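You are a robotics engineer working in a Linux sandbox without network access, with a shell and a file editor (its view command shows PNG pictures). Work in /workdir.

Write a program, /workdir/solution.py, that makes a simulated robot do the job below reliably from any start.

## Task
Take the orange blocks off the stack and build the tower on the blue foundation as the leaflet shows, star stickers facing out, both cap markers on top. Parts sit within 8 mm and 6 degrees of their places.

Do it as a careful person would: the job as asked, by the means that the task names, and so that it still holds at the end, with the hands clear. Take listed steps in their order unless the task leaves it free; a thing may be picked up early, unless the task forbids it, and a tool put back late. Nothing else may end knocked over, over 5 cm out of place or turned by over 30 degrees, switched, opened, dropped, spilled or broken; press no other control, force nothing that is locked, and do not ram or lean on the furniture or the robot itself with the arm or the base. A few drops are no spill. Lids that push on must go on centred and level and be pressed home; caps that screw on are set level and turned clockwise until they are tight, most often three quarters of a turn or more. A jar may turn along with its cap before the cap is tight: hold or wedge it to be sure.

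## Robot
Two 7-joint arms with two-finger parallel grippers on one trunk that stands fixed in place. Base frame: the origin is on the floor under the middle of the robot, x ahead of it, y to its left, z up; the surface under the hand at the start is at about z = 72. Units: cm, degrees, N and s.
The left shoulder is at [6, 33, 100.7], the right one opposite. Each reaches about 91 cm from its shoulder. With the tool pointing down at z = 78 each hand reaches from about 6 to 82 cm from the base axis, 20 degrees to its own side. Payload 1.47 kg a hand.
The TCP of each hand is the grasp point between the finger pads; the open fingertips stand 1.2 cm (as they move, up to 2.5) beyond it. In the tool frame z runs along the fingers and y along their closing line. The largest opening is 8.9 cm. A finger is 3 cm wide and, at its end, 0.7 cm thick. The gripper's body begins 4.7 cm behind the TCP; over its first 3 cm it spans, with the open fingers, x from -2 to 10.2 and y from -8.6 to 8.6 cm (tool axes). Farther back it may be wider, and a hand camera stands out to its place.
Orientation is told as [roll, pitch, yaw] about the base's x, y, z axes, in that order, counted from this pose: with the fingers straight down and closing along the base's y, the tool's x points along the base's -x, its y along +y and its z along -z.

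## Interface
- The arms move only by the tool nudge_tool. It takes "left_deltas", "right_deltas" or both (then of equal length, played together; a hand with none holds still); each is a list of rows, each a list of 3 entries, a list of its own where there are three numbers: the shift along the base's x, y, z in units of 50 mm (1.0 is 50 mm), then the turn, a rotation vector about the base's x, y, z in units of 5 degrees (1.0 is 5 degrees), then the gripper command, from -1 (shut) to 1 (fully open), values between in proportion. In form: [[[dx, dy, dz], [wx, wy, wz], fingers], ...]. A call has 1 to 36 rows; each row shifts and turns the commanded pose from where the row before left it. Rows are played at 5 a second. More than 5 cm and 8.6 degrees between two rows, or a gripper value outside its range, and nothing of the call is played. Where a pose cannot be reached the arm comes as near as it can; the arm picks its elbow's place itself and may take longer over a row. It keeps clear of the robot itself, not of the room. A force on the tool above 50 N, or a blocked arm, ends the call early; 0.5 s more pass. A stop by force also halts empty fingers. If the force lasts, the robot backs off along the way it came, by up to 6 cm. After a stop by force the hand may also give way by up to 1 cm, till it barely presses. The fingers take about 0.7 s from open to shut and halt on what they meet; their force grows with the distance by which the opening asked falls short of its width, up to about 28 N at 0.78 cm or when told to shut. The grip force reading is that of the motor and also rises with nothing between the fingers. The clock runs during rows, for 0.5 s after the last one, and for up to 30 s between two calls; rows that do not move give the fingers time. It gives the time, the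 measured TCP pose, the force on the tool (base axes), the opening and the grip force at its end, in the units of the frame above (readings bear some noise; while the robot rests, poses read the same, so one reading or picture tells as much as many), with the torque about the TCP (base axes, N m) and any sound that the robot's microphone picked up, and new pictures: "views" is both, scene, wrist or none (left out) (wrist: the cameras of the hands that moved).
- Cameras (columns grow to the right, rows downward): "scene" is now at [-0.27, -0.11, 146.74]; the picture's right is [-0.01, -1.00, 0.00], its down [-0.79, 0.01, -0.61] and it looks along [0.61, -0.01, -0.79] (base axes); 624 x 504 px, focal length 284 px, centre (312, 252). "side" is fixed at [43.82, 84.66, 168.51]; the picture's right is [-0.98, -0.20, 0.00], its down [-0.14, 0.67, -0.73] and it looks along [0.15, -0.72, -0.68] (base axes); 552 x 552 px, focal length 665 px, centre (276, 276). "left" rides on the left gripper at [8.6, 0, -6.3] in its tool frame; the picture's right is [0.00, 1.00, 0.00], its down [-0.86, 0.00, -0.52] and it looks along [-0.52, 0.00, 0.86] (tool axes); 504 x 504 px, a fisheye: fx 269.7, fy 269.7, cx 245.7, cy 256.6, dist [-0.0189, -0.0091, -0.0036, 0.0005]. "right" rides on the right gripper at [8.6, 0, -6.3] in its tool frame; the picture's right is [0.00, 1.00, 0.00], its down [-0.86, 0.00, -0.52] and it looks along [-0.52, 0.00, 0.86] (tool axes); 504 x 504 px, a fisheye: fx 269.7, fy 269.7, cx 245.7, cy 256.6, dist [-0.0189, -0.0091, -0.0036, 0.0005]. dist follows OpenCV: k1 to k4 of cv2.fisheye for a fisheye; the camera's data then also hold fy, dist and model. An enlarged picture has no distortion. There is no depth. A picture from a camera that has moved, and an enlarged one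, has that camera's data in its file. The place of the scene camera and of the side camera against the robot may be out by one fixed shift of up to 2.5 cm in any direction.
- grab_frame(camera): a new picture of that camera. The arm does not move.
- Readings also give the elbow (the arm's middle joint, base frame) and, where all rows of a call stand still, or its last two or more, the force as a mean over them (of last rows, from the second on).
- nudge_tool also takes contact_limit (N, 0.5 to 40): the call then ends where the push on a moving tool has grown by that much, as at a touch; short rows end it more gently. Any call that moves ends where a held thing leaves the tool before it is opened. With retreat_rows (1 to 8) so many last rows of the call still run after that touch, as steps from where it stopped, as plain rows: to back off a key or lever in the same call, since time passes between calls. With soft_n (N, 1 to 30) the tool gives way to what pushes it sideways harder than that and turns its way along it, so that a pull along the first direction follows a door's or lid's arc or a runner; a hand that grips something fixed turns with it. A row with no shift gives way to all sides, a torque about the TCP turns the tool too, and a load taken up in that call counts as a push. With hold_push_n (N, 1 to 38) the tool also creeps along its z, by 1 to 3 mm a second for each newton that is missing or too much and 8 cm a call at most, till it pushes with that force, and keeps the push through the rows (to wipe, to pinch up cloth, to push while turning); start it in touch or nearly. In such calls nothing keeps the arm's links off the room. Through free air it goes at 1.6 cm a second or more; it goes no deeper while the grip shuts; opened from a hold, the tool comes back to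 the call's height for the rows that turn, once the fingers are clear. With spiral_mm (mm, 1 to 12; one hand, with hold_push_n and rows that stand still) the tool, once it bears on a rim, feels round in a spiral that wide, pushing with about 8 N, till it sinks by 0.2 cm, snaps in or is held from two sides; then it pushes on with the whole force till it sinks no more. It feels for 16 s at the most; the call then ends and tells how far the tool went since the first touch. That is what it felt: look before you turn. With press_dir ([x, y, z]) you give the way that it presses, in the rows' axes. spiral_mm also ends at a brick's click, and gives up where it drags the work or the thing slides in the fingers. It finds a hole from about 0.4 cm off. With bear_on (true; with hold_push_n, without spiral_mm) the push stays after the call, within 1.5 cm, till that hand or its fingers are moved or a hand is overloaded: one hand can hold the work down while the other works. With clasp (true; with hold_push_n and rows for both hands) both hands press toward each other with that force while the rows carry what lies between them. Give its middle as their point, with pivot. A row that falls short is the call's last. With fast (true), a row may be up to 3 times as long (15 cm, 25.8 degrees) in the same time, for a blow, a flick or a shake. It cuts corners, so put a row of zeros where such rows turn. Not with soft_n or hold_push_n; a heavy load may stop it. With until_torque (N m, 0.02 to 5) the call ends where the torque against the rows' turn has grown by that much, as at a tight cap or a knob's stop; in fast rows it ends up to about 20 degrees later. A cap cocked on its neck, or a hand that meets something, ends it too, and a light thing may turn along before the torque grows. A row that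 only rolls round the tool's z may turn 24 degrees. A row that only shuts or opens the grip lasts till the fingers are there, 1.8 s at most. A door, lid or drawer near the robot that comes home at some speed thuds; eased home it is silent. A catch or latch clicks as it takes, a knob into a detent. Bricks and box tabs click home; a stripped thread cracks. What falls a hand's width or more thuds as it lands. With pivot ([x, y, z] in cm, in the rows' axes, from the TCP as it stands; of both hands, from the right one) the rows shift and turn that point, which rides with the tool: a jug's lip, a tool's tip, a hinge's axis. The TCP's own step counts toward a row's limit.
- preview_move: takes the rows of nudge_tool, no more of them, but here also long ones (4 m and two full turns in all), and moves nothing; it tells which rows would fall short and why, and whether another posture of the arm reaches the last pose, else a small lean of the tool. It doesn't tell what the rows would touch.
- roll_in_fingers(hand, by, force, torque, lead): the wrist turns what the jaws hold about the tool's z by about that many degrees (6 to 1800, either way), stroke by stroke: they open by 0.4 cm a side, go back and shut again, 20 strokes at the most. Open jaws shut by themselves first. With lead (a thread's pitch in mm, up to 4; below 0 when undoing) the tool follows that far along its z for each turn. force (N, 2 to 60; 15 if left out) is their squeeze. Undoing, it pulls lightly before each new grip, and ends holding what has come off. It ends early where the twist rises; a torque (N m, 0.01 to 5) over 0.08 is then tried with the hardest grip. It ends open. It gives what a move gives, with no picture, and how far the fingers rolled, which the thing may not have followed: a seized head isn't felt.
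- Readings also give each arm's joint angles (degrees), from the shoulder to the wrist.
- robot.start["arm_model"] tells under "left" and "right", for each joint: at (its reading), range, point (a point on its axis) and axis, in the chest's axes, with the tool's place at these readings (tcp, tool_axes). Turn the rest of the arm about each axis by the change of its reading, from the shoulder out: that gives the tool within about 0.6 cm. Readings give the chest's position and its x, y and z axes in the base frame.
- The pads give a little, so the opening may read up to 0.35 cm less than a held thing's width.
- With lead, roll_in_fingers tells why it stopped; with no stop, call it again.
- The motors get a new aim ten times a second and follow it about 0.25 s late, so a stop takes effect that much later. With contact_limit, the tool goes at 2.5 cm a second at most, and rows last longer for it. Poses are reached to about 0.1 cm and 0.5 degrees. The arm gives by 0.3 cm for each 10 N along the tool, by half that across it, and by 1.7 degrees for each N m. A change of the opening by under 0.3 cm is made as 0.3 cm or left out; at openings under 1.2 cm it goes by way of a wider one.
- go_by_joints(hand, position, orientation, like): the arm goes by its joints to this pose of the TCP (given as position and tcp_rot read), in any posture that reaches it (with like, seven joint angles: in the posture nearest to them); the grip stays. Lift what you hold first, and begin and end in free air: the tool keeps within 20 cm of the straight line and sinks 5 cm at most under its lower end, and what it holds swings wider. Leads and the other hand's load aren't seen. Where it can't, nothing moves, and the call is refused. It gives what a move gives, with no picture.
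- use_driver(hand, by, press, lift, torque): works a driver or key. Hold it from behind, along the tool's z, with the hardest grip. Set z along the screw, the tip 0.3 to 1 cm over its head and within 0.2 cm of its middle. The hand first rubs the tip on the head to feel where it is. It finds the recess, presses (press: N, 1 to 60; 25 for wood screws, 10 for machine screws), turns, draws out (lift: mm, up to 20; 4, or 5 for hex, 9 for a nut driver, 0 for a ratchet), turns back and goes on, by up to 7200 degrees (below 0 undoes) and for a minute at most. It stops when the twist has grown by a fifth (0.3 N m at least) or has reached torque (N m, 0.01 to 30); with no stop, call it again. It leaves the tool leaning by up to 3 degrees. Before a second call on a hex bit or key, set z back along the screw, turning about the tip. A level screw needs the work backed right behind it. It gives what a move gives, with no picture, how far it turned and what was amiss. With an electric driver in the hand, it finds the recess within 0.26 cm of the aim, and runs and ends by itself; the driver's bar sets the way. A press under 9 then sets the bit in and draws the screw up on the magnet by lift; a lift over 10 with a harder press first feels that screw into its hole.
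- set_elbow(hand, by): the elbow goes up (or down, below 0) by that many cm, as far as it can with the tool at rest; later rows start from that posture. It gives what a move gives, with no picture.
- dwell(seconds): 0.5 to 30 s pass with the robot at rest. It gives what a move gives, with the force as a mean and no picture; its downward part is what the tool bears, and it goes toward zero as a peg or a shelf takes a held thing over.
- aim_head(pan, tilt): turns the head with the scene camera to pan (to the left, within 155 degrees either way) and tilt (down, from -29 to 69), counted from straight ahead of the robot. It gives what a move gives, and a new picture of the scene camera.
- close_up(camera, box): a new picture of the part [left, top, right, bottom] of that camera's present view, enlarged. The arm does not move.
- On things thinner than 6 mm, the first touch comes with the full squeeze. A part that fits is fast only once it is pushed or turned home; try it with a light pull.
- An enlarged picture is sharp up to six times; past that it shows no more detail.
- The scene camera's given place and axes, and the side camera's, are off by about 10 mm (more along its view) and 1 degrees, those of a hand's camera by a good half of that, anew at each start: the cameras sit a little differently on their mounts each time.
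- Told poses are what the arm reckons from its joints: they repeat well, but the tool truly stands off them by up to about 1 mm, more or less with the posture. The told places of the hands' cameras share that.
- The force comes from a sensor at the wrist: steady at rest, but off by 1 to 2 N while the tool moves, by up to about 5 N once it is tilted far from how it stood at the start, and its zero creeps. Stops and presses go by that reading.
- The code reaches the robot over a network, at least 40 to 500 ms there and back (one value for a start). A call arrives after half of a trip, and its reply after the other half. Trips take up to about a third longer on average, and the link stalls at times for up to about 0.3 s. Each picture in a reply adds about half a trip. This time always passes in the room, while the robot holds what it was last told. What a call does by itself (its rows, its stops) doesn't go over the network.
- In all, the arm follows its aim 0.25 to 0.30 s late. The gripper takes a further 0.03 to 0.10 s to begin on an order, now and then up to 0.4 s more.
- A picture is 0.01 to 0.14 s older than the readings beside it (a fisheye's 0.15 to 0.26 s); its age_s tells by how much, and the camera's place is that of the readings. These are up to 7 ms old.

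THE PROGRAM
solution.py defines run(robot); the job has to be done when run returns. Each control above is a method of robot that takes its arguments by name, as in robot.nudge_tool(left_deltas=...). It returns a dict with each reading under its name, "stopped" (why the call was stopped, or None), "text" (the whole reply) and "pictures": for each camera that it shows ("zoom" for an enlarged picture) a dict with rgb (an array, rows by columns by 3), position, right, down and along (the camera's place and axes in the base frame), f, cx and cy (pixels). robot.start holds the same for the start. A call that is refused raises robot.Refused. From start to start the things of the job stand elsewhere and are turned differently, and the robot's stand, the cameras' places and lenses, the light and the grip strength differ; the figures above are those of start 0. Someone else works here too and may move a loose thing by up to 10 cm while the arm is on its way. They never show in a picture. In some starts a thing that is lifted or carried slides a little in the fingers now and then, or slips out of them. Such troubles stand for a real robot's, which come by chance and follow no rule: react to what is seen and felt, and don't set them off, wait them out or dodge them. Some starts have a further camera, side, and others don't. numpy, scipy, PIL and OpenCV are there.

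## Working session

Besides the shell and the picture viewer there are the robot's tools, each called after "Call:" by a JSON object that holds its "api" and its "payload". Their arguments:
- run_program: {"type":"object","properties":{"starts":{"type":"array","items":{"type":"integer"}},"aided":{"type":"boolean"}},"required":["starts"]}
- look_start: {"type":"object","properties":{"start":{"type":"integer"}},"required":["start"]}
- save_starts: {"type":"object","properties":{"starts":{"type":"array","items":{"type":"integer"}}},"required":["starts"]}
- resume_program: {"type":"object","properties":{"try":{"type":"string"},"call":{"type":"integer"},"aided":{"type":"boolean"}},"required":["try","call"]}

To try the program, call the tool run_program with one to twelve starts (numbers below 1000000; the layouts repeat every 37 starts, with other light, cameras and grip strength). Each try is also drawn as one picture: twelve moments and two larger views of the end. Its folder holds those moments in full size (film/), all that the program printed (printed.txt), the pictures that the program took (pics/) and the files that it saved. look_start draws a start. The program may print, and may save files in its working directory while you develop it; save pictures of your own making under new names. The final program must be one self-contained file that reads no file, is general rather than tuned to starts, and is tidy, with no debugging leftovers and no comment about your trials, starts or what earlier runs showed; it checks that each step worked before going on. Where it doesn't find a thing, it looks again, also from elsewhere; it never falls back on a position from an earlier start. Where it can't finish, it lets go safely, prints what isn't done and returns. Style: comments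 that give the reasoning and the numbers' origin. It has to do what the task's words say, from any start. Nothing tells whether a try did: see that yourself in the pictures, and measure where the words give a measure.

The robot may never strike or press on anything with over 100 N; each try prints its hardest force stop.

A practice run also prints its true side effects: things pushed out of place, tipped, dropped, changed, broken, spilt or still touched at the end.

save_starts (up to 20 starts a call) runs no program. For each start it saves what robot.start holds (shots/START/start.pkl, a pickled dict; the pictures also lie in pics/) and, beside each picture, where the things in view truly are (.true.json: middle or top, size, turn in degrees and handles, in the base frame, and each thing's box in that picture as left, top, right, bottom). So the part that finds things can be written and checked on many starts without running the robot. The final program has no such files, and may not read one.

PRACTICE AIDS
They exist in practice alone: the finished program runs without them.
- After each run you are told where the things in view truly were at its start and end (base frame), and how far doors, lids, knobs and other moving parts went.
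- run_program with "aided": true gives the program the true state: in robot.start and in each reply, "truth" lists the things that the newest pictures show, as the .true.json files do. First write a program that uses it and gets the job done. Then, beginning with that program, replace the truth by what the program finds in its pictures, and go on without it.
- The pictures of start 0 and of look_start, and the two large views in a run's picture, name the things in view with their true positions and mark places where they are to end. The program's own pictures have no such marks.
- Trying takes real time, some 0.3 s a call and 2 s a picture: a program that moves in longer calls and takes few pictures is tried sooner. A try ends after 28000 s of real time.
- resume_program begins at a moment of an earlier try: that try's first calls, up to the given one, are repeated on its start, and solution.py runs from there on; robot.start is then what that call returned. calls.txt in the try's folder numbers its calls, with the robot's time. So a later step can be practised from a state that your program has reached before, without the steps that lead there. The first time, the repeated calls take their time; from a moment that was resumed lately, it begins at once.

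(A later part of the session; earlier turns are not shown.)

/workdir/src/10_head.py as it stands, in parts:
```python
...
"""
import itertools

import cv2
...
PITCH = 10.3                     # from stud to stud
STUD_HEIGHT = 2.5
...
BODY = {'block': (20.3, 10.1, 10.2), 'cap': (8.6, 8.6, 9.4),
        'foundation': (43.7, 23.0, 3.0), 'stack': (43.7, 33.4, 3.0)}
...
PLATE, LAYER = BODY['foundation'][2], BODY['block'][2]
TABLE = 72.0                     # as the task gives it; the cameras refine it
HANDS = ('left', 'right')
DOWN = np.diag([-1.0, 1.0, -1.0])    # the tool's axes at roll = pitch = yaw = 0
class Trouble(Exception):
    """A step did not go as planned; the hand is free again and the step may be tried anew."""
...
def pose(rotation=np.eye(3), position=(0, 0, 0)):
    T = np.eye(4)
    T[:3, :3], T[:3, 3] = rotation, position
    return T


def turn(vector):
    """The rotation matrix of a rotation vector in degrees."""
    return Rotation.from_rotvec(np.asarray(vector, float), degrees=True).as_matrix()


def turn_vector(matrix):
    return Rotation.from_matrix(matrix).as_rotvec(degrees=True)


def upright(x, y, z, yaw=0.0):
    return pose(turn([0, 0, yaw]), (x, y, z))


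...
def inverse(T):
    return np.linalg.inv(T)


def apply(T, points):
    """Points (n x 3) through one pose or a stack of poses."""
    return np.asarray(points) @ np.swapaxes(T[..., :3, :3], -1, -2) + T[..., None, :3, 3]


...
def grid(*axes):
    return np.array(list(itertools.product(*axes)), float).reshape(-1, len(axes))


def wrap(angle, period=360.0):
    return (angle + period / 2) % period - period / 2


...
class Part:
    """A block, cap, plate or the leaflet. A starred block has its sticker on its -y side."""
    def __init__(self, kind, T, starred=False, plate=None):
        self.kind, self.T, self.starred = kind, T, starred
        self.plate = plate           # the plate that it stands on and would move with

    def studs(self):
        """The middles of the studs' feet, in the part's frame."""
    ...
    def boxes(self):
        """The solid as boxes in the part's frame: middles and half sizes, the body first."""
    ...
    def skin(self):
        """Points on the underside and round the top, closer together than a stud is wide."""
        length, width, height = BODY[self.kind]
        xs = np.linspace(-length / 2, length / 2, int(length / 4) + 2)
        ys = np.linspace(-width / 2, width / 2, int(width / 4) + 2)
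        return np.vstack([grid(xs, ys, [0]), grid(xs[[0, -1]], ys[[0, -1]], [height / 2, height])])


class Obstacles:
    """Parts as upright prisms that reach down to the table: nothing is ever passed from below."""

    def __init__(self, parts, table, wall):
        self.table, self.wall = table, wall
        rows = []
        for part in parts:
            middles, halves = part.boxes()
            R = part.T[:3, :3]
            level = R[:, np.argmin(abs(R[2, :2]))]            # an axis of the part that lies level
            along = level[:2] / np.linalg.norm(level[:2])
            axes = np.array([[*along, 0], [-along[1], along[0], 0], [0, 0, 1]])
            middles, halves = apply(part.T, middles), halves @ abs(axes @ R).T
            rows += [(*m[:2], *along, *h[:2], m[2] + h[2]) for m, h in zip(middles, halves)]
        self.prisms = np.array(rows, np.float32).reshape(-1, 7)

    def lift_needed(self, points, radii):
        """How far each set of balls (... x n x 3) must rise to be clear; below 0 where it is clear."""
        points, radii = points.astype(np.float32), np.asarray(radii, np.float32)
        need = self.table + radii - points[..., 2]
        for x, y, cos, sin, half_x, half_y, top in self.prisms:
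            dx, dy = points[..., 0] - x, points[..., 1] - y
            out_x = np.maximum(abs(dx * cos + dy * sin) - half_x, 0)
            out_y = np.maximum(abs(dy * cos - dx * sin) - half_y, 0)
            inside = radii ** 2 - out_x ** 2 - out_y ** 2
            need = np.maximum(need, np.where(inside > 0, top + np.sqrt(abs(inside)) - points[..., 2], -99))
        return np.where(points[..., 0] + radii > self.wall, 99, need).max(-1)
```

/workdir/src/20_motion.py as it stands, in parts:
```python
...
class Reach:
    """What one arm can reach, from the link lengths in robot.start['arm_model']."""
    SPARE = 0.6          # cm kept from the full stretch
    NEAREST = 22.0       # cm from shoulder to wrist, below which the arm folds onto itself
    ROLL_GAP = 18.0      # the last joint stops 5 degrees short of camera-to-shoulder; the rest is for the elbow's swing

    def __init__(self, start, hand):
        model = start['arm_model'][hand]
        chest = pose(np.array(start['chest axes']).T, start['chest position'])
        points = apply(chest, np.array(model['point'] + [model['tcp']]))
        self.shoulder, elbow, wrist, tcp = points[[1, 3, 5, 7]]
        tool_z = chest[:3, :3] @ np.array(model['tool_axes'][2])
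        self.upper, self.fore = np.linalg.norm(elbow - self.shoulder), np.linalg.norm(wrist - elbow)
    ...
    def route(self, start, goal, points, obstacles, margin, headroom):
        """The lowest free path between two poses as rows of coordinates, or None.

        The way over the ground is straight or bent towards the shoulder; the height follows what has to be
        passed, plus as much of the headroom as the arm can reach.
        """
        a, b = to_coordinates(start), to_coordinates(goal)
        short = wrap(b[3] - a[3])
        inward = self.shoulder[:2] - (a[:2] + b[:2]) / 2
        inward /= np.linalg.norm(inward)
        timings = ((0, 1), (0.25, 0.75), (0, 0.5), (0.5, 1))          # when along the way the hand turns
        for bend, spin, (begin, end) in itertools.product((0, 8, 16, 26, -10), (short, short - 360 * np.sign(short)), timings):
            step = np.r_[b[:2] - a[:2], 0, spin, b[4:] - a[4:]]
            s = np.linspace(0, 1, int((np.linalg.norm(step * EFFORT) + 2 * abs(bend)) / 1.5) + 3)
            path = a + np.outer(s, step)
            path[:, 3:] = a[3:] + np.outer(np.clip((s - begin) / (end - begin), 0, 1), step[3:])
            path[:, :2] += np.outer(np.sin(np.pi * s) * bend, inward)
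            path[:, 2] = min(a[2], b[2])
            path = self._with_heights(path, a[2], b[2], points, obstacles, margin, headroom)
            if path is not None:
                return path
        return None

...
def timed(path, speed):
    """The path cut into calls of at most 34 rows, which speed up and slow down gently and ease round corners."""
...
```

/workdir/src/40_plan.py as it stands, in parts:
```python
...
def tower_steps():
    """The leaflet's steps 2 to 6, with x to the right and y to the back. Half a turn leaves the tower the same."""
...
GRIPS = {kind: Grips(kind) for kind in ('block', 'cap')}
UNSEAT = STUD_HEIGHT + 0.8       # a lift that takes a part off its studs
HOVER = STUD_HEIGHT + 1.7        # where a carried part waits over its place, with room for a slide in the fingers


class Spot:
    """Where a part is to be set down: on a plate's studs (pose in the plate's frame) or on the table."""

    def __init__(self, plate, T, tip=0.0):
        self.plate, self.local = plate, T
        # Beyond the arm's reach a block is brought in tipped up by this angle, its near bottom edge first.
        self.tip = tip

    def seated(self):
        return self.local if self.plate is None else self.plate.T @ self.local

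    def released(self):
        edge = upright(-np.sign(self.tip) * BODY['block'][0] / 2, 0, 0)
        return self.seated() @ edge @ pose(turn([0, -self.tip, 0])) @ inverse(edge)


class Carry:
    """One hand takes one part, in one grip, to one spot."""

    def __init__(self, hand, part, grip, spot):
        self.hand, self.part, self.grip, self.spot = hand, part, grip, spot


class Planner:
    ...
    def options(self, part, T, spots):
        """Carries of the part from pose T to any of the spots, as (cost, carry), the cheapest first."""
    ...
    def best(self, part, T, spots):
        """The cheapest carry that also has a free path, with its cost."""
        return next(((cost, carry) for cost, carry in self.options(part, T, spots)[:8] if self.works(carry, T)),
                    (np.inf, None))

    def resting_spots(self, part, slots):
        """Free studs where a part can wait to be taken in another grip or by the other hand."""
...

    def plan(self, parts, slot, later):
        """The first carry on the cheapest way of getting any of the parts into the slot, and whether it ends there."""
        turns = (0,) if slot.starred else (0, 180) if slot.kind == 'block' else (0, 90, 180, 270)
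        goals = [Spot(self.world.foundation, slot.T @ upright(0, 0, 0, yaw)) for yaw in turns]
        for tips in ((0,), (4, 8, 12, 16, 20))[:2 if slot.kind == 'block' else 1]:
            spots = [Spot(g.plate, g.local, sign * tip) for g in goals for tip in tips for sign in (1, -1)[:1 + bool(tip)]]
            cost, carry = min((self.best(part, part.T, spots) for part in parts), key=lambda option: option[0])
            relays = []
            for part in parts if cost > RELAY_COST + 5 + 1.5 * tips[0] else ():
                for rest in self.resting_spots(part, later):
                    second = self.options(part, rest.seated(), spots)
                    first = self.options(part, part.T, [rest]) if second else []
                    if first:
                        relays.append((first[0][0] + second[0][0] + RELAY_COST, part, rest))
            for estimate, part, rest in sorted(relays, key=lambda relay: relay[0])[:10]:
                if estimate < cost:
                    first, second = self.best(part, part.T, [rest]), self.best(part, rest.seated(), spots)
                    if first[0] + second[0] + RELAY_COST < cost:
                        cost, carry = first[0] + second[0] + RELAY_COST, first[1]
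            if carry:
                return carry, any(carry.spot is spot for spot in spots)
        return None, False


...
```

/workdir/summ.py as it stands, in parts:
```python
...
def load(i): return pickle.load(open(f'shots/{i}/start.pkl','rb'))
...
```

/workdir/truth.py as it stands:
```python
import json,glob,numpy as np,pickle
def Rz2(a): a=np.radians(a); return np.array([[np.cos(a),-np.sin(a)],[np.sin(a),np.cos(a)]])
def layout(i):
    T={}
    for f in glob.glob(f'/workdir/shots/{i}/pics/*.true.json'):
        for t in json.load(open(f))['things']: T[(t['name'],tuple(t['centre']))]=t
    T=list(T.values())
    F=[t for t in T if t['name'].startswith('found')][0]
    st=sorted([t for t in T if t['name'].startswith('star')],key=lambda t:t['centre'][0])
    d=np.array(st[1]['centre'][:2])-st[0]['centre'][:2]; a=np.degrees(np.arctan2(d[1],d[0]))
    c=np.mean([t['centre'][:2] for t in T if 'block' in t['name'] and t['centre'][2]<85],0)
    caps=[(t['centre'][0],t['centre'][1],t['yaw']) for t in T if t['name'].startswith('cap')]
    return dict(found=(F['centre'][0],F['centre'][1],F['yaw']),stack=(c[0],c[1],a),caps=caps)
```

View /workdir/v/m.png

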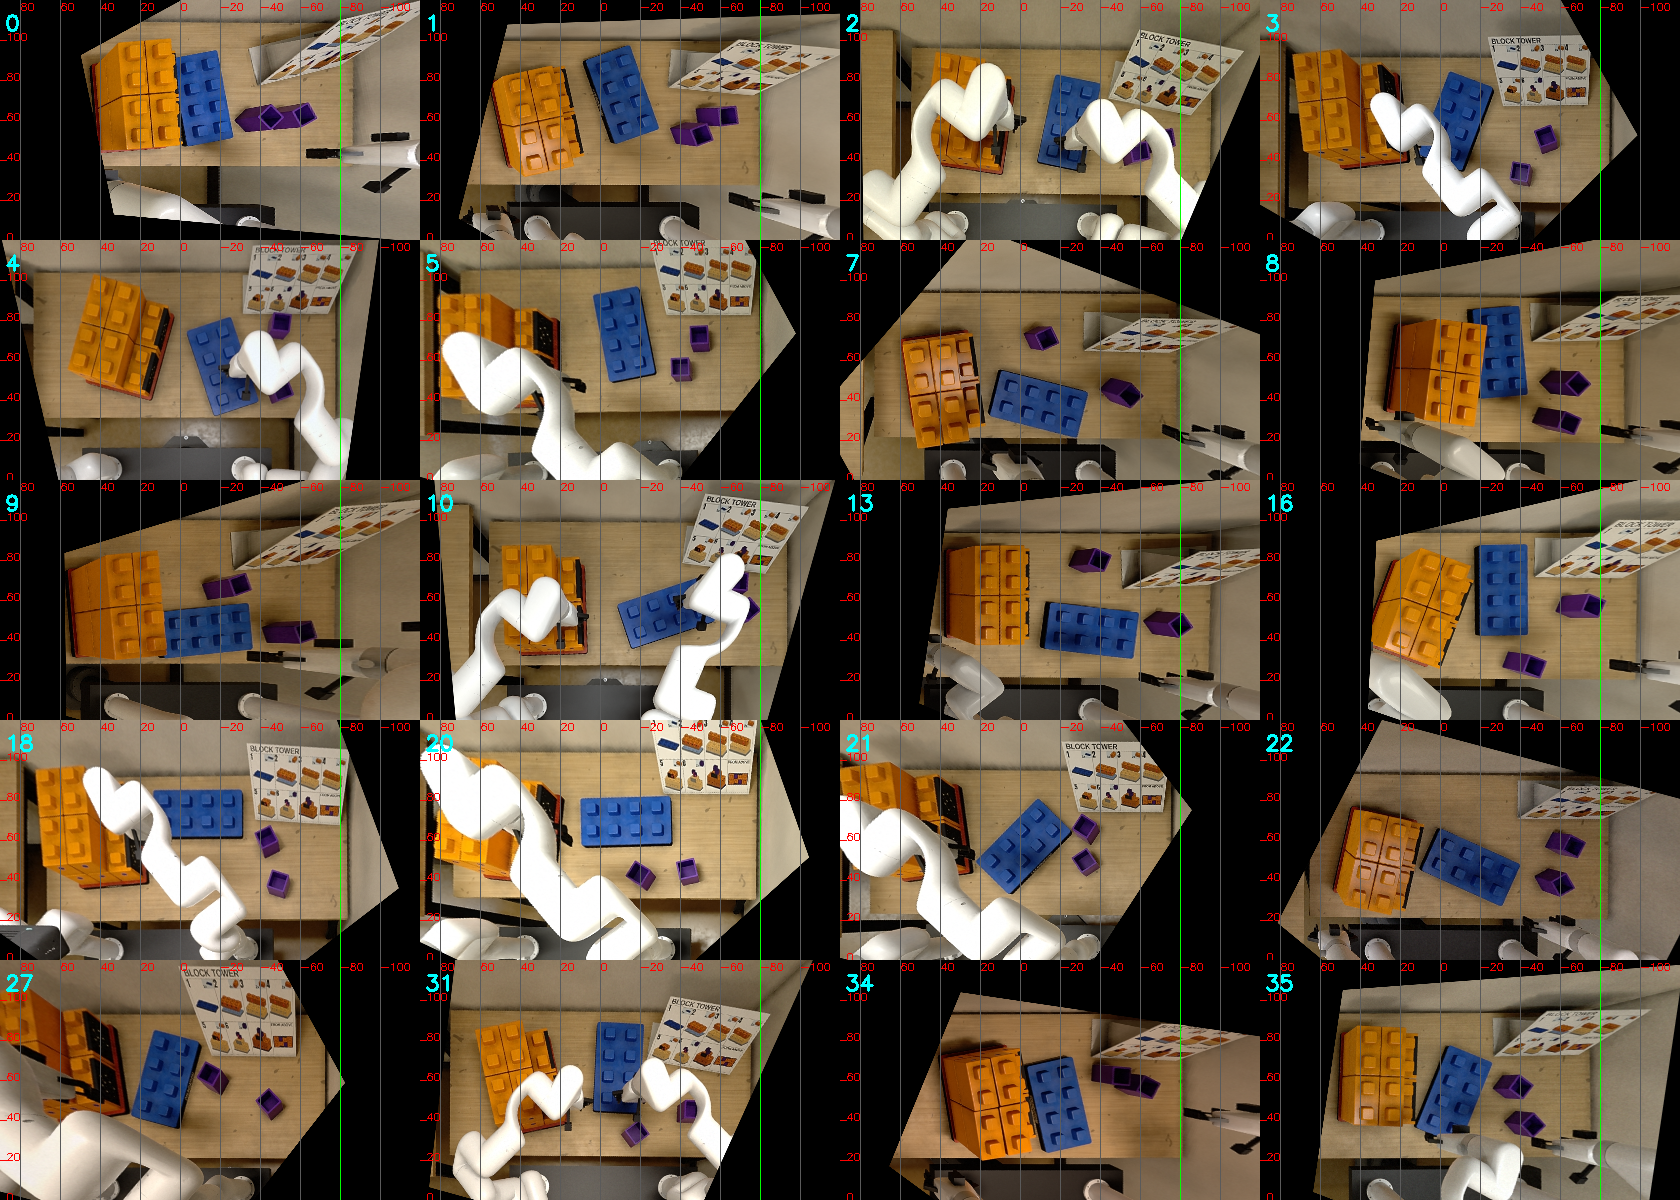

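```bash
cd /workdir && mkdir -p dev && cat > src/25_arm.py <<'E'


# ---------------------------------------------------------------- moving an arm

OPEN = 8.9                       # the largest opening of the jaws
BRISK, STEADY, SLOW = 4.0, 3.0, 0.8      # cm per row: empty, carrying, and close to things


def difference(A, B):
    """The distance and the angle between two poses."""
    return np.linalg.norm(A[:3, 3] - B[:3, 3]), np.linalg.norm(turn_vector(A[:3, :3] @ B[:3, :3].T))


def between(A, B, share):
    spin = turn_vector(B[:3, :3] @ A[:3, :3].T)
    return pose(turn(share * spin) @ A[:3, :3], A[:3, 3] + share * (B[:3, 3] - A[:3, 3]))


class Arm:
    """One arm, with its latest readings."""

    def __init__(self, robot, hand):
        self.robot, self.hand, self.reach = robot, hand, Reach(robot.start, hand)
        self.note(robot.start)
        self.aim = self.T            # the commanded pose, from which the next rows count
        self.opening = OPEN          # the commanded opening

    def note(self, reply):
        tilt = Rotation.from_euler('xyz', reply[f'{self.hand}_tcp_rot'], degrees=True).as_matrix()
        self.T = pose(tilt @ DOWN, reply[f'{self.hand}_position'])
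        self.gap = reply[f'{self.hand}_finger_gap']
        self.force = np.array(reply[f'{self.hand}_contact_force'])

    def play(self, poses, **options):
        """One call through the given poses. Returns why it was stopped, or None."""
        poses = [self.aim, *poses]
        fingers = float(np.clip(2 * self.opening / OPEN - 1, -1, 1))
        rows = [[((B[:3, 3] - A[:3, 3]) / 5).tolist(), (turn_vector(B[:3, :3] @ A[:3, :3].T) / 5).tolist(), fingers]
                for A, B in itertools.pairwise(poses)]
        reply = self.robot.nudge_tool(**{f'{self.hand}_deltas': rows}, **options)
        self.note(reply)
        aim = poses[-1]
        if reply['stopped']:         # the command then stays where the tool got to on its way
            passed = [between(A, B, share) for A, B in itertools.pairwise(poses) for share in np.linspace(0, 1, 9)]
            aim = min(passed, key=lambda P: np.dot(difference(P, self.T), (1, 0.3)))
        # The tool scatters round its aim by 0.1 cm and 0.5 degrees; only a clear miss is taken over in full.
        distance, angle = difference(aim, self.T)
        self.aim = between(aim, self.T, 1.0 if distance > 0.5 or angle > 2 else 0.25)
        return reply['stopped']

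    def follow(self, path, speed):
        """Goes along a path of coordinates through free air."""
        for piece in timed(path, speed):
            stopped = self.play(piece[1:])
            if stopped:
                raise Trouble(f'the {self.hand} arm was stopped: {stopped}')
        distance, angle = difference(self.T, piece[-1])
        if distance > 1.5 or angle > 4:
            raise Trouble(f'the {self.hand} arm fell short of its goal by {distance:.1f} cm and {angle:.0f} degrees')

    def feel(self, goal, force):
        """Goes straight to a nearby pose and stops at a touch of that force. Returns why it stopped, or None."""
        distance, angle = difference(self.aim, goal)
        count = min(int(max(distance / 0.45, angle / 1.5)) + 1, 36)       # the guarded speed is 0.5 cm a row
        return self.play([between(self.aim, goal, k / count) for k in range(1, count + 1)], contact_limit=force)

    def glide(self, goal, speed=SLOW):
        """Goes straight to a nearby pose through free air."""
        distance, angle = difference(self.aim, goal)
        count = min(int(max(distance / speed, angle / (2 * speed))) + 1, 36)
        stopped = self.play([between(self.aim, goal, k / count) for k in range(1, count + 1)])
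        if stopped:
            raise Trouble(f'the {self.hand} arm was stopped: {stopped}')

    def jaws(self, opening):
        self.opening = opening
        self.play([self.aim] * 2)    # the first row lasts till the fingers are there, the second lets them settle
E
python3 - <<'E'
import re
p='/workdir/src/20_motion.py'; s=open(p).read()
s=s.replace("""            path[:, :2] += np.outer(np.sin(np.pi * s) * bend, inward)
""","""            path[:, :2] += np.outer(np.sin(np.pi * s) * bend, inward)
            path[:, 0] = np.maximum(path[:, 0], min(a[0], b[0], self.TRUNK))
""")
s=s.replace("""    ROLL_GAP = 18.0 ""","""    TRUNK = 36.0         # nearer than this x, a carried block could swing against the robot's trunk
    ROLL_GAP = 18.0 """)
open(p,'w').write(s)
p='/workdir/src/10_head.py'; s=open(p).read()
s=s.replace("""    def __init__(self, parts, table, wall):
        self.table, self.wall = table, wall
""","""    def __init__(self, parts, table, walls):
        self.table, self.walls = table, walls        # the walls' x ahead and y to the right
""")
s=s.replace("""        return np.where(points[..., 0] + radii > self.wall, 99, need).max(-1)
""","""        walled = (points[..., 0] + radii > self.walls[0]) | (points[..., 1] - radii < self.walls[1])
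        return np.where(walled, 99, need).max(-1)
""")
open(p,'w').write(s)
E
python3 - <<'E'
# leaflet position relative to the table for each layout is unknown; check whether truth lists it anywhere
import json,glob
names=set()
for f in glob.glob('/workdir/shots/*/pics/*.true.json'):
    for t in json.load(open(f))['things']: names.add(t['name'])
print(names)
E
cat runs/008_start29/calls.txt | head -20
```

```text
{'practice block', 'stack plate', 'starred practice block', 'foundation plate', 'cap marker', 'leaflet'}
1 2.6 s nudge_tool
2 6.0 s nudge_tool
3 8.1 s nudge_tool
4 10.1 s nudge_tool
5 12.3 s nudge_tool
6 14.8 s nudge_tool
7 17.1 s nudge_tool
8 19.7 s nudge_tool
9 23.6 s nudge_tool
10 23.9 s grab_frame
11 24.4 s close_up
12 29.2 s nudge_tool
13 31.9 s nudge_tool
14 35.4 s nudge_tool
15 38.6 s nudge_tool
16 39.7 s nudge_tool
17 42.6 s nudge_tool
18 44.1 s nudge_tool
19 45.1 s nudge_tool
20 47.8 s nudge_tool
```

```bash
cd /workdir && python3 - <<'E'
import json,glob
for i in range(37):
    S=set()
    for f in glob.glob(f'/workdir/shots/{i}/pics/*.true.json'):
        for t in json.load(open(f))['things']:
            if t['name'] in('leaflet','stack plate'): S.add((t['name'],tuple(t['centre']),tuple(t['size']),t['yaw']))
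    print(i,sorted(S))
import pickle
p,l,t=pickle.load(open('runs/005_start24/a1.pkl','rb')); print(type(t)); print(t if not isinstance(t,dict) else list(t))
E
```

```text
0 []
1 []
2 []
3 []
4 []
5 []
6 []
7 [('stack plate', (51.2, 39.1, 74.8), (33.4, 43.7, 5.5), -82.0)]
8 []
9 []
10 [('stack plate', (53.2, 24.2, 74.8), (33.4, 43.7, 5.5), -88.0)]
11 []
12 []
13 []
14 []
15 []
16 []
17 []
18 []
19 []
20 []
21 []
22 []
23 []
24 []
25 []
26 [('stack plate', (54.3, 37.1, 74.8), (33.4, 43.7, 5.5), -84.0)]
27 []
28 []
29 []
30 []
31 []
32 []
33 []
34 [('leaflet', (80.6, -54.0, 85.3), (42.0, 19.3, 26.5), -92.0)]
35 [('stack plate', (61.1, 35.5, 74.8), (33.4, 43.7, 5.5), -93.0)]
36 []
<class 'list'>
[{'name': 'foundation plate', 'centre': [59.8, -20.4, 74.8], 'size': [43.7, 23.0, 5.5], 'yaw': 72.0, 'tilt': 0, 'foot_top_z': [72.0, 77.5]}, {'name': 'practice block', 'centre': [46.6, 26.3, 91.5], 'size': [10.1, 20.3, 12.7], 'yaw': -87.0, 'tilt': 0, 'foot_top_z': [85.2, 97.9]}, {'name': 'practice block', 'centre': [67.2, 27.3, 91.5], 'size': [10.1, 20.3, 12.7], 'yaw': -87.0, 'tilt': 0, 'foot_top_z': [85.2, 97.9]}, {'name': 'practice block', 'centre': [46.1, 36.6, 91.5], 'size': [10.1, 20.3, 12.7], 'yaw': -87.0, 'tilt': 0, 'foot_top_z': [85.2, 97.9]}, {'name': 'practice block', 'centre': [66.7, 37.6, 91.5], 'size': [10.1, 20.3, 12.7], 'yaw': -87.0, 'tilt': 0, 'foot_top_z': [85.2, 97.9]}, {'name': 'practice block', 'centre': [46.6, 26.3, 81.3], 'size': [10.1, 20.3, 12.7], 'yaw': -87.0, 'tilt': 0, 'foot_top_z': [75.0, 87.7]}, {'name': 'practice block', 'centre': [67.2, 27.3, 81.3], 'size': [10.1, 20.3, 12.7], 'yaw': -87.0, 'tilt': 0, 'foot_top_z': [75.0, 87.7]}, {'name': 'practice block', 'centre': [46.1, 36.6, 81.3], 'size': [10.1, 20.3, 12.7], 'yaw': -87.0, 'tilt': 0, 'foot_top_z':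 [75.0, 87.7]}, {'name': 'practice block', 'centre': [66.7, 37.6, 81.3], 'size': [10.1, 20.3, 12.7], 'yaw': -87.0, 'tilt': 0, 'foot_top_z': [75.0, 87.7]}, {'name': 'starred practice block', 'centre': [47.1, 16.0, 81.3], 'size': [10.1, 20.3, 12.7], 'yaw': -87.0, 'tilt': 0, 'foot_top_z': [75.0, 87.7]}, {'name': 'starred practice block', 'centre': [67.7, 17.0, 81.3], 'size': [10.1, 20.3, 12.7], 'yaw': -87.0, 'tilt': 0, 'foot_top_z': [75.0, 87.7]}, {'name': 'cap marker', 'centre': [50.8, -59.7, 76.7], 'size': [8.6, 8.6, 9.4], 'yaw': 5.0, 'tilt': 0, 'foot_top_z': [72.0, 81.4]}, {'name': 'cap marker', 'centre': [71.1, -54.3, 76.7], 'size': [8.6, 8.6, 9.4], 'yaw': -108.0, 'tilt': 0, 'foot_top_z': [72.0, 81.4]}, {'name': 'stack plate', 'centre': [56.9, 26.8, 74.8], 'size': [33.4, 43.7, 5.5], 'yaw': -87.0, 'tilt': 0, 'foot_top_z': [72.0, 77.5]}]
```

```bash
cd /workdir && python3 - <<'E'
p='/workdir/src/10_head.py'; s=open(p).read()
s+='''

class World:
    """What is known of the things on the table."""

    def __init__(self):
        self.table = TABLE
        self.parts = []
        self.foundation = self.stack = None

    def obstacles(self, skip=None):
        # The walls lie beyond everything that stands on the table, and beyond the robot's own elbow room.
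        corners = np.vstack([apply(part.T, grid(*np.transpose([middle - half, middle + half])))
                             for part in self.parts for middle, half in [[box[0] for box in part.boxes()]]])
        walls = (max(corners[:, 0].max() + 2, 88), min(corners[:, 1].min() - 2, -68))
        return Obstacles([part for part in self.parts if part is not skip], self.table, walls)

    def move(self, part, T):
        """Puts a part at a new pose, along with all that stands on it."""
        change = T @ inverse(part.T)
        for other in self.parts:
            if other is part or other.plate is part:
                other.T = change @ other.T

    def covered(self, part):
        studs = apply(part.T, part.studs())
        return any(other is not part and other.kind in ('block', 'cap') and
                   (abs(apply(inverse(other.T), studs)) < (*np.array(BODY[other.kind][:2]) / 2, 4)).all(1).any()
                   for other in self.parts)
'''
open(p,'w').write(s)

p='/workdir/src/25_arm.py'; s=open(p).read()
a=s.index('    def feel('); b=s.index('    def jaws(')
s=s[:a]+'''    def legs(self, goals, step):
        """Poses along straight legs from the commanded pose through the goals."""
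        poses = []
        for A, B in itertools.pairwise([self.aim, *goals]):
            count = int(max(np.multiply(difference(A, B), (1, 0.5))) / step) + 1
            poses += [between(A, B, k / count) for k in range(1, count + 1)]
        return poses if len(poses) <= 36 else self.legs(goals, 1.2 * step)

    def feel(self, goals, force):
        """Goes through nearby poses and stops at a touch of that force. Returns why it stopped, or None."""
        return self.play(self.legs(goals, 0.45), contact_limit=force)     # guarded rows go 0.5 cm at most

    def glide(self, goals, speed=SLOW):
        """Goes through nearby poses in free air."""
        stopped = self.play(self.legs(goals, speed))
        if stopped:
            raise Trouble(f'the {self.hand} arm was stopped: {stopped}')

'''+s[b:]
open(p,'w').write(s)

p='/workdir/src/40_plan.py'; s=open(p).read()
s=s.replace("UNSEAT = STUD_HEIGHT + 0.8       # a lift that takes a part off its studs","UNSEAT = STUD_HEIGHT + 1.2       # a lift that takes a part off its studs")
s=s.replace("""HOVER = STUD_HEIGHT + 1.7        # where a carried part waits over its place, with room for a slide in the fingers
""","""HOVER = STUD_HEIGHT + 1.7        # where a carried part waits over its place, with room for a slide in the fingers
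RELAY_COST = 10.0                # a set-down on the way weighs about as much as a very steep lean
""")
a=s.index('    def plan(self')
s=s[:a]+'''    def table_spots(self, part):
        """Free places on the table. It is convex, so it surely lies under the hull of what stands on it."""
        others = [other for other in self.world.parts if other is not part and other.plate is None]
        feet = np.vstack([apply(other.T, other.skin())[:, :2] for other in others + [part] if other.kind != 'leaflet'])
        hull = cv2.convexHull(feet.astype(np.float32))
        obstacles, spots = self.world.obstacles(part), []
        for x, y in grid(*(np.arange(low, high, 7.0) for low, high in zip(feet.min(0), feet.max(0)))):
            T = upright(x, y, self.world.table)
            rim = apply(T, part.skin()[part.skin()[:, 2] == 0])
            if all(cv2.pointPolygonTest(hull, (float(u), float(v)), True) > -1 for u, v, _ in rim):
                if obstacles.lift_needed(rim + (0, 0, 3.1), np.full(len(rim), 3.0)) < 0:
                    spots.append(Spot(None, T))
        return spots

    def goals(self, slot):
        turns = (0,) if slot.starred else (0, 180) if slot.kind == 'block' else (0, 90, 180, 270)
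        return [Spot(self.world.foundation, slot.T @ upright(0, 0, 0, yaw), slot=slot) for yaw in turns]

    def plan(self, parts, slot, later):
        """The first carry on the cheapest way of getting any of the parts into the slot, with that way's cost."""
        for tips in ((0,), (4, 8, 12, 16, 20))[:2 if slot.kind == 'block' else 1]:
            spots = [Spot(goal.plate, goal.local, sign * tip, slot)
                     for goal in self.goals(slot) for tip in tips for sign in (1, -1)[:1 + bool(tip)]]
            cost, carry = min((self.best(part, part.T, spots) for part in parts), key=lambda option: option[0])
            relays = []
            for part in parts if cost > RELAY_COST + 5 + 1.5 * tips[0] else ():
                for rest in self.resting_spots(part, later):
                    second = self.options(part, rest.seated(), spots)
                    first = self.options(part, part.T, [rest]) if second else []
                    if first:
                        relays.append((first[0][0] + second[0][0] + RELAY_COST, part, rest))
            for estimate, part, rest in sorted(relays, key=lambda relay: relay[0])[:10]:
                if estimate < cost:
                    first, second = self.best(part, part.T, [rest]), self.best(part, rest.seated(), spots)
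                    if first[0] + second[0] + RELAY_COST < cost:
                        cost, carry = first[0] + second[0] + RELAY_COST, first[1]
            if carry:
                break
        return cost, carry

    def candidates(self, slot, slots):
        """The parts that may go into a slot next: strays and waiting ones first, then the stack from the top."""
        used = [other.part for other in slots]
        parts = [part for part in self.world.parts if part.kind == slot.kind and part.starred == slot.starred
                 and part not in used and not self.world.covered(part)]
        rank = {part: 99 if part.plate is not self.world.stack or part.handled else round(part.T[2, 3] / LAYER)
                for part in parts}
        return [part for part in parts if rank[part] == max(rank.values())]

    def next_carry(self, slot, slots):
        parts = self.candidates(slot, slots)
        return self.plan(parts, slot, [other for other in slots if not other.part]) if parts else (np.inf, None)

    @contextlib.contextmanager
    def in_thought(self, slots):
        """Whatever is done to the world and the slots in here is undone again."""
        parts = list(self.world.parts)
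        saved = [(thing, dict(vars(thing))) for thing in parts + slots]
        try:
            yield
        finally:
            self.world.parts = parts
            for thing, state in saved:
                vars(thing).update(state)

    def rehearse(self, order, slots):
        """What it would cost to fill these slots in this order."""
        total = 0.0
        with self.in_thought(slots):
            for slot in order:
                for _ in range(3):
                    cost, carry = self.next_carry(slot, slots)
                    if carry is None or carry.spot.receive(carry.part):
                        break
                    total += RELAY_COST + 5
                total += min(cost, 100)
        return total

    def rescue(self, slots):
        """A carry that brings a cap out from where the finished tower would hide it, if there is such a cap."""
        caps = [part for part in self.world.parts if part.kind == 'cap' and part not in [slot.part for slot in slots]]
        goals = [goal for slot in slots if slot.kind == 'cap' and not slot.part for goal in self.goals(slot)]
        for cap in caps:
            spots = None
            with self.in_thought(slots):
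                self.world.parts += [Part('block', self.world.foundation.T @ slot.T) for slot in slots
                                     if slot.kind == 'block' and not slot.part]
                if self.best(cap, cap.T, goals)[1] is None:
                    spots = sorted((self.best(cap, spot.seated(), goals)[0], k, spot)
                                   for k, spot in enumerate(self.table_spots(cap)))
            for cost, _, spot in spots or ():
                turned = [Spot(None, spot.local @ upright(0, 0, 0, yaw)) for yaw in (0, 90, 180, 270)]
                carry = self.best(cap, cap.T, turned)[1] if np.isfinite(cost) else None
                if carry:
                    return carry
        return None
'''
s=s.replace('''    def __init__(self, plate, T, tip=0.0):
        self.plate, self.local = plate, T
''','''    def __init__(self, plate, T, tip=0.0, slot=None):
        self.plate, self.local, self.slot = plate, T, slot
''')
s=s.replace('''        return self.seated() @ edge @ pose(turn([0, -self.tip, 0])) @ inverse(edge)
''','''        return self.seated() @ edge @ pose(turn([0, -self.tip, 0])) @ inverse(edge)

    def receive(self, part):
        """Notes that the part now sits here. Returns the slot that this fills, if any."""
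        part.T, part.plate, part.handled = self.seated(), self.plate, True
        if self.slot:
            self.slot.part = part
        return self.slot
''')
open(p,'w').write(s)
p='/workdir/src/10_head.py'; s=open(p).read()
s=s.replace("import itertools\n","import contextlib\nimport itertools\n")
s=s.replace("""        self.plate = plate           # the plate that it stands on and would move with
""","""        self.plate = plate           # the plate that it stands on and would move with
        self.handled = False         # whether it has left the place where it stood at first
""")
open(p,'w').write(s)
E
cat > offplan.py <<'E'
import sys,time,pickle
exec(''.join(open(f'/workdir/src/{f}').read() for f in ('10_head.py','20_motion.py','25_arm.py','40_plan.py')))
from truth import layout
def world(i):
    L=layout(i); w=World()
    fx,fy,fa=L['found']; fa=wrap(fa+90,180)-90
    w.foundation=Part('foundation',upright(fx,fy,72,fa)); w.stack=Part('stack',upright(*L['stack'][:2],72,L['stack'][2]))
    w.parts=[w.foundation,w.stack]
    for x in (-1,1):
        for y in (-1,0,1):
            for l in (0,1)[:1+(y>=0)]:
                w.parts.append(Part('block',w.stack.T@upright(x*PITCH,y*PITCH,3+l*LAYER),y<0,w.stack))
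    for c in L['caps']: w.parts.append(Part('cap',upright(c[0],c[1],72,c[2])))
    return w
def tag(c):
    lean=np.degrees(np.arcsin(c.grip[2,0])); return f" {c.hand[0].upper()}{lean:.0f}"+(f't{abs(c.spot.tip)}' if c.spot.tip else '')+('' if c.spot.slot else '>')
if __name__=='__main__':
  for i in [int(a) for a in sys.argv[1:]] or range(37):
    st=pickle.load(open(f'/workdir/shots/{i}/start.pkl','rb')); w=world(i); t0=time.time()
    P=Planner(w,{h:Reach(st,h) for h in HANDS}); steps=tower_steps(); out=''; slots=sum(steps,[])
    for k,step in enumerate(steps):
        order=min((step,step[::-1]),key=lambda o:P.rehearse(o,slots))
        for slot in order:
            c=P.rescue(slots) if slot.kind=='block' else None
            if c: out+=' cap'+tag(c)+str(c.spot.local[:2,3].round()); c.spot.receive(c.part)
            for n in range(4):
                cost,c=P.next_carry(slot,slots)
                if c is None: out+=' FAIL'; c=Carry('x',P.candidates(slot,slots)[0],None,P.goals(slot)[0])
                else: out+=tag(c)
                if c.spot.receive(c.part): break
        out+=' |'
    print(i,out,f'{time.time()-t0:.1f}s',flush=True)
E
python3 offplan.py
```

```text
0  R50 L30 L0 L0 | L60 R20 | L50 L0 | L50 L40 | R20 R40 | 10.9s
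1  R50 L40 L12 L0 | L60 R30 | L40 L0 | L50 L30 | R30 R40 | 10.4s
2  R12 L30 L0 L0 | R0 L0 | R30 L12 | R0 R0 | R0 R0 | 2.1s
3  L40 L20 L0 L0 | R30 L0 | R50 L0 | L30 L50 | R20 L30 | 2.8s
4  L0 L0 L30 L50 | R20 L30 | L30 L0 | R0 R30 | R0 R0 | 3.0s
5  R50 L50 L30 L0 | R40t16 L30 | L60 L12 | L60 L50 | R30 R40 | 17.0s
6  L0 L0 L20 L50 | L50 L12 | L30 L0 | R12 L50 | R30 L30 | 3.1s
7  L0 L0 L0 L0 | L0 L0 | L0 L0 | L0 L0 | R0 R40 | 2.1s
8  R30 R0 R12 L0 | R0 R0 | R20 L20 | R0 R0 | R30 R0 | 6.6s
9  L0 L0 L0 L0 | L0 L0 | L0 L0 | L0 L0 | R0 R20 | 3.5s
10  R0 R30 L20 L0 | R0 L20 | R20 L0 | R0 R20 | R0 R0 | 3.3s
11  L20 L0 L0 L0 | R30 L12 | L0 L0 | R0 L20 | R20 R0 | 1.7s
12  L50 L20 L0 L0 | R50 L0 | R50 L0 | L40 L50 | L30 R30 | 4.4s
13  cap R0>[53. -2.] R20 L30 L0 L0 | R12 L20 | R40 L0 | R0 R40 | R0 R0 | 8.1s
14  R40 L40 L20 L0 | L50t8 R30 | L50 L12 | L50 L40 | R40 R20 | 16.7s
15  R50 L30 L0 L0 | L0 R50 | L0 L0> R12 | L0> R30 R20 | R30 L40 | 4.6s
16  R30 R0 R30 L0 | R0 R20 | R30 L20 | R0 R0 | R0 R20 | 2.3s
17  L0 L0 L0 L30 | L20 L0 | L0 L0 | L20 L0 | R20 R0 | 2.4s
18  R40 L50 L30 L0 | L40 R30 | L50 L12 | L50 L40 | R40 R20 | 2.7s
19  R0 L20 L0 L0 | R0 R12 | L30 L0 | R0 R30 | R0 R0 | 1.9s
20  R40 L40 L20 L0 | L30 R40 | L0 L50 | L50 L40 | R40 R0 | 2.1s
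21  L20 L0 L0 L0 | L0 L0 | L0 L0 | L0 L0 | L20 R0 | 4.4s
22  L0 L0 L0 L0 | L0 L20 | L0 L0 | R0 L0 | R0 R0 | 2.0s
23  L30 L0 L0 L0 | L40 L0 | L20 L0 | R0 L12 | R30 R0 | 2.2s
24  R20 L30 L0 L0 | R12 L30 | L30 L0 | R0 L30 | R20 R0 | 2.6s
25  R50 L40 L20 L0 | R50t8 L0 | R50t4 L20 | R40 L0> R50 | R40 R40 | 24.7s
26  L30 L0 L0 L0 | L30 L0 | L50 L0 | L0 R0 | R20 R10 | 2.0s
27  L20 L0 L0 L0 | L0 L0 | L30 L0 | L0 L12 | L20 R30 | 5.1s
28  L40 L12 L0 L0 | R30 L0 | L50 L0 | L20 L40 | R0 R0 | 3.2s
29  L0 L0 L0 L0 | L0 L20 | L0 L0 | R0 L12 | R0 R0 | 2.5s
30  L40 L12 L0 L0 | R30 L0 | L50 L0 | L20 L40 | R0 R0 | 2.8s
31  L40 L20 L0 L0 | R40 L0 | L0 R50 | R0 L20 | L20 R30 | 2.7s
32  R20 L20 L0 L0 | R0 L20 | L20 L0 | R0 L30 | R20 R0 | 2.0s
33  R30 R20 L20 L0 | R0 R50 | R50 L0 | R0 R20 | R30 R20 | 4.5s
34  R0 L0 L0 L0 | R0 L0 | L0 L0 | R0 L0 | R0 R0 | 2.4s
35  L0 L0 L0 L20 | L0 L0 | L20 L0 | L0 L12 | R0 R0 | 4.3s
36  R40 L20 L0 L0 | R30 L0 | R40 L0 | L40 L50 | R30 R20 | 3.3s
```

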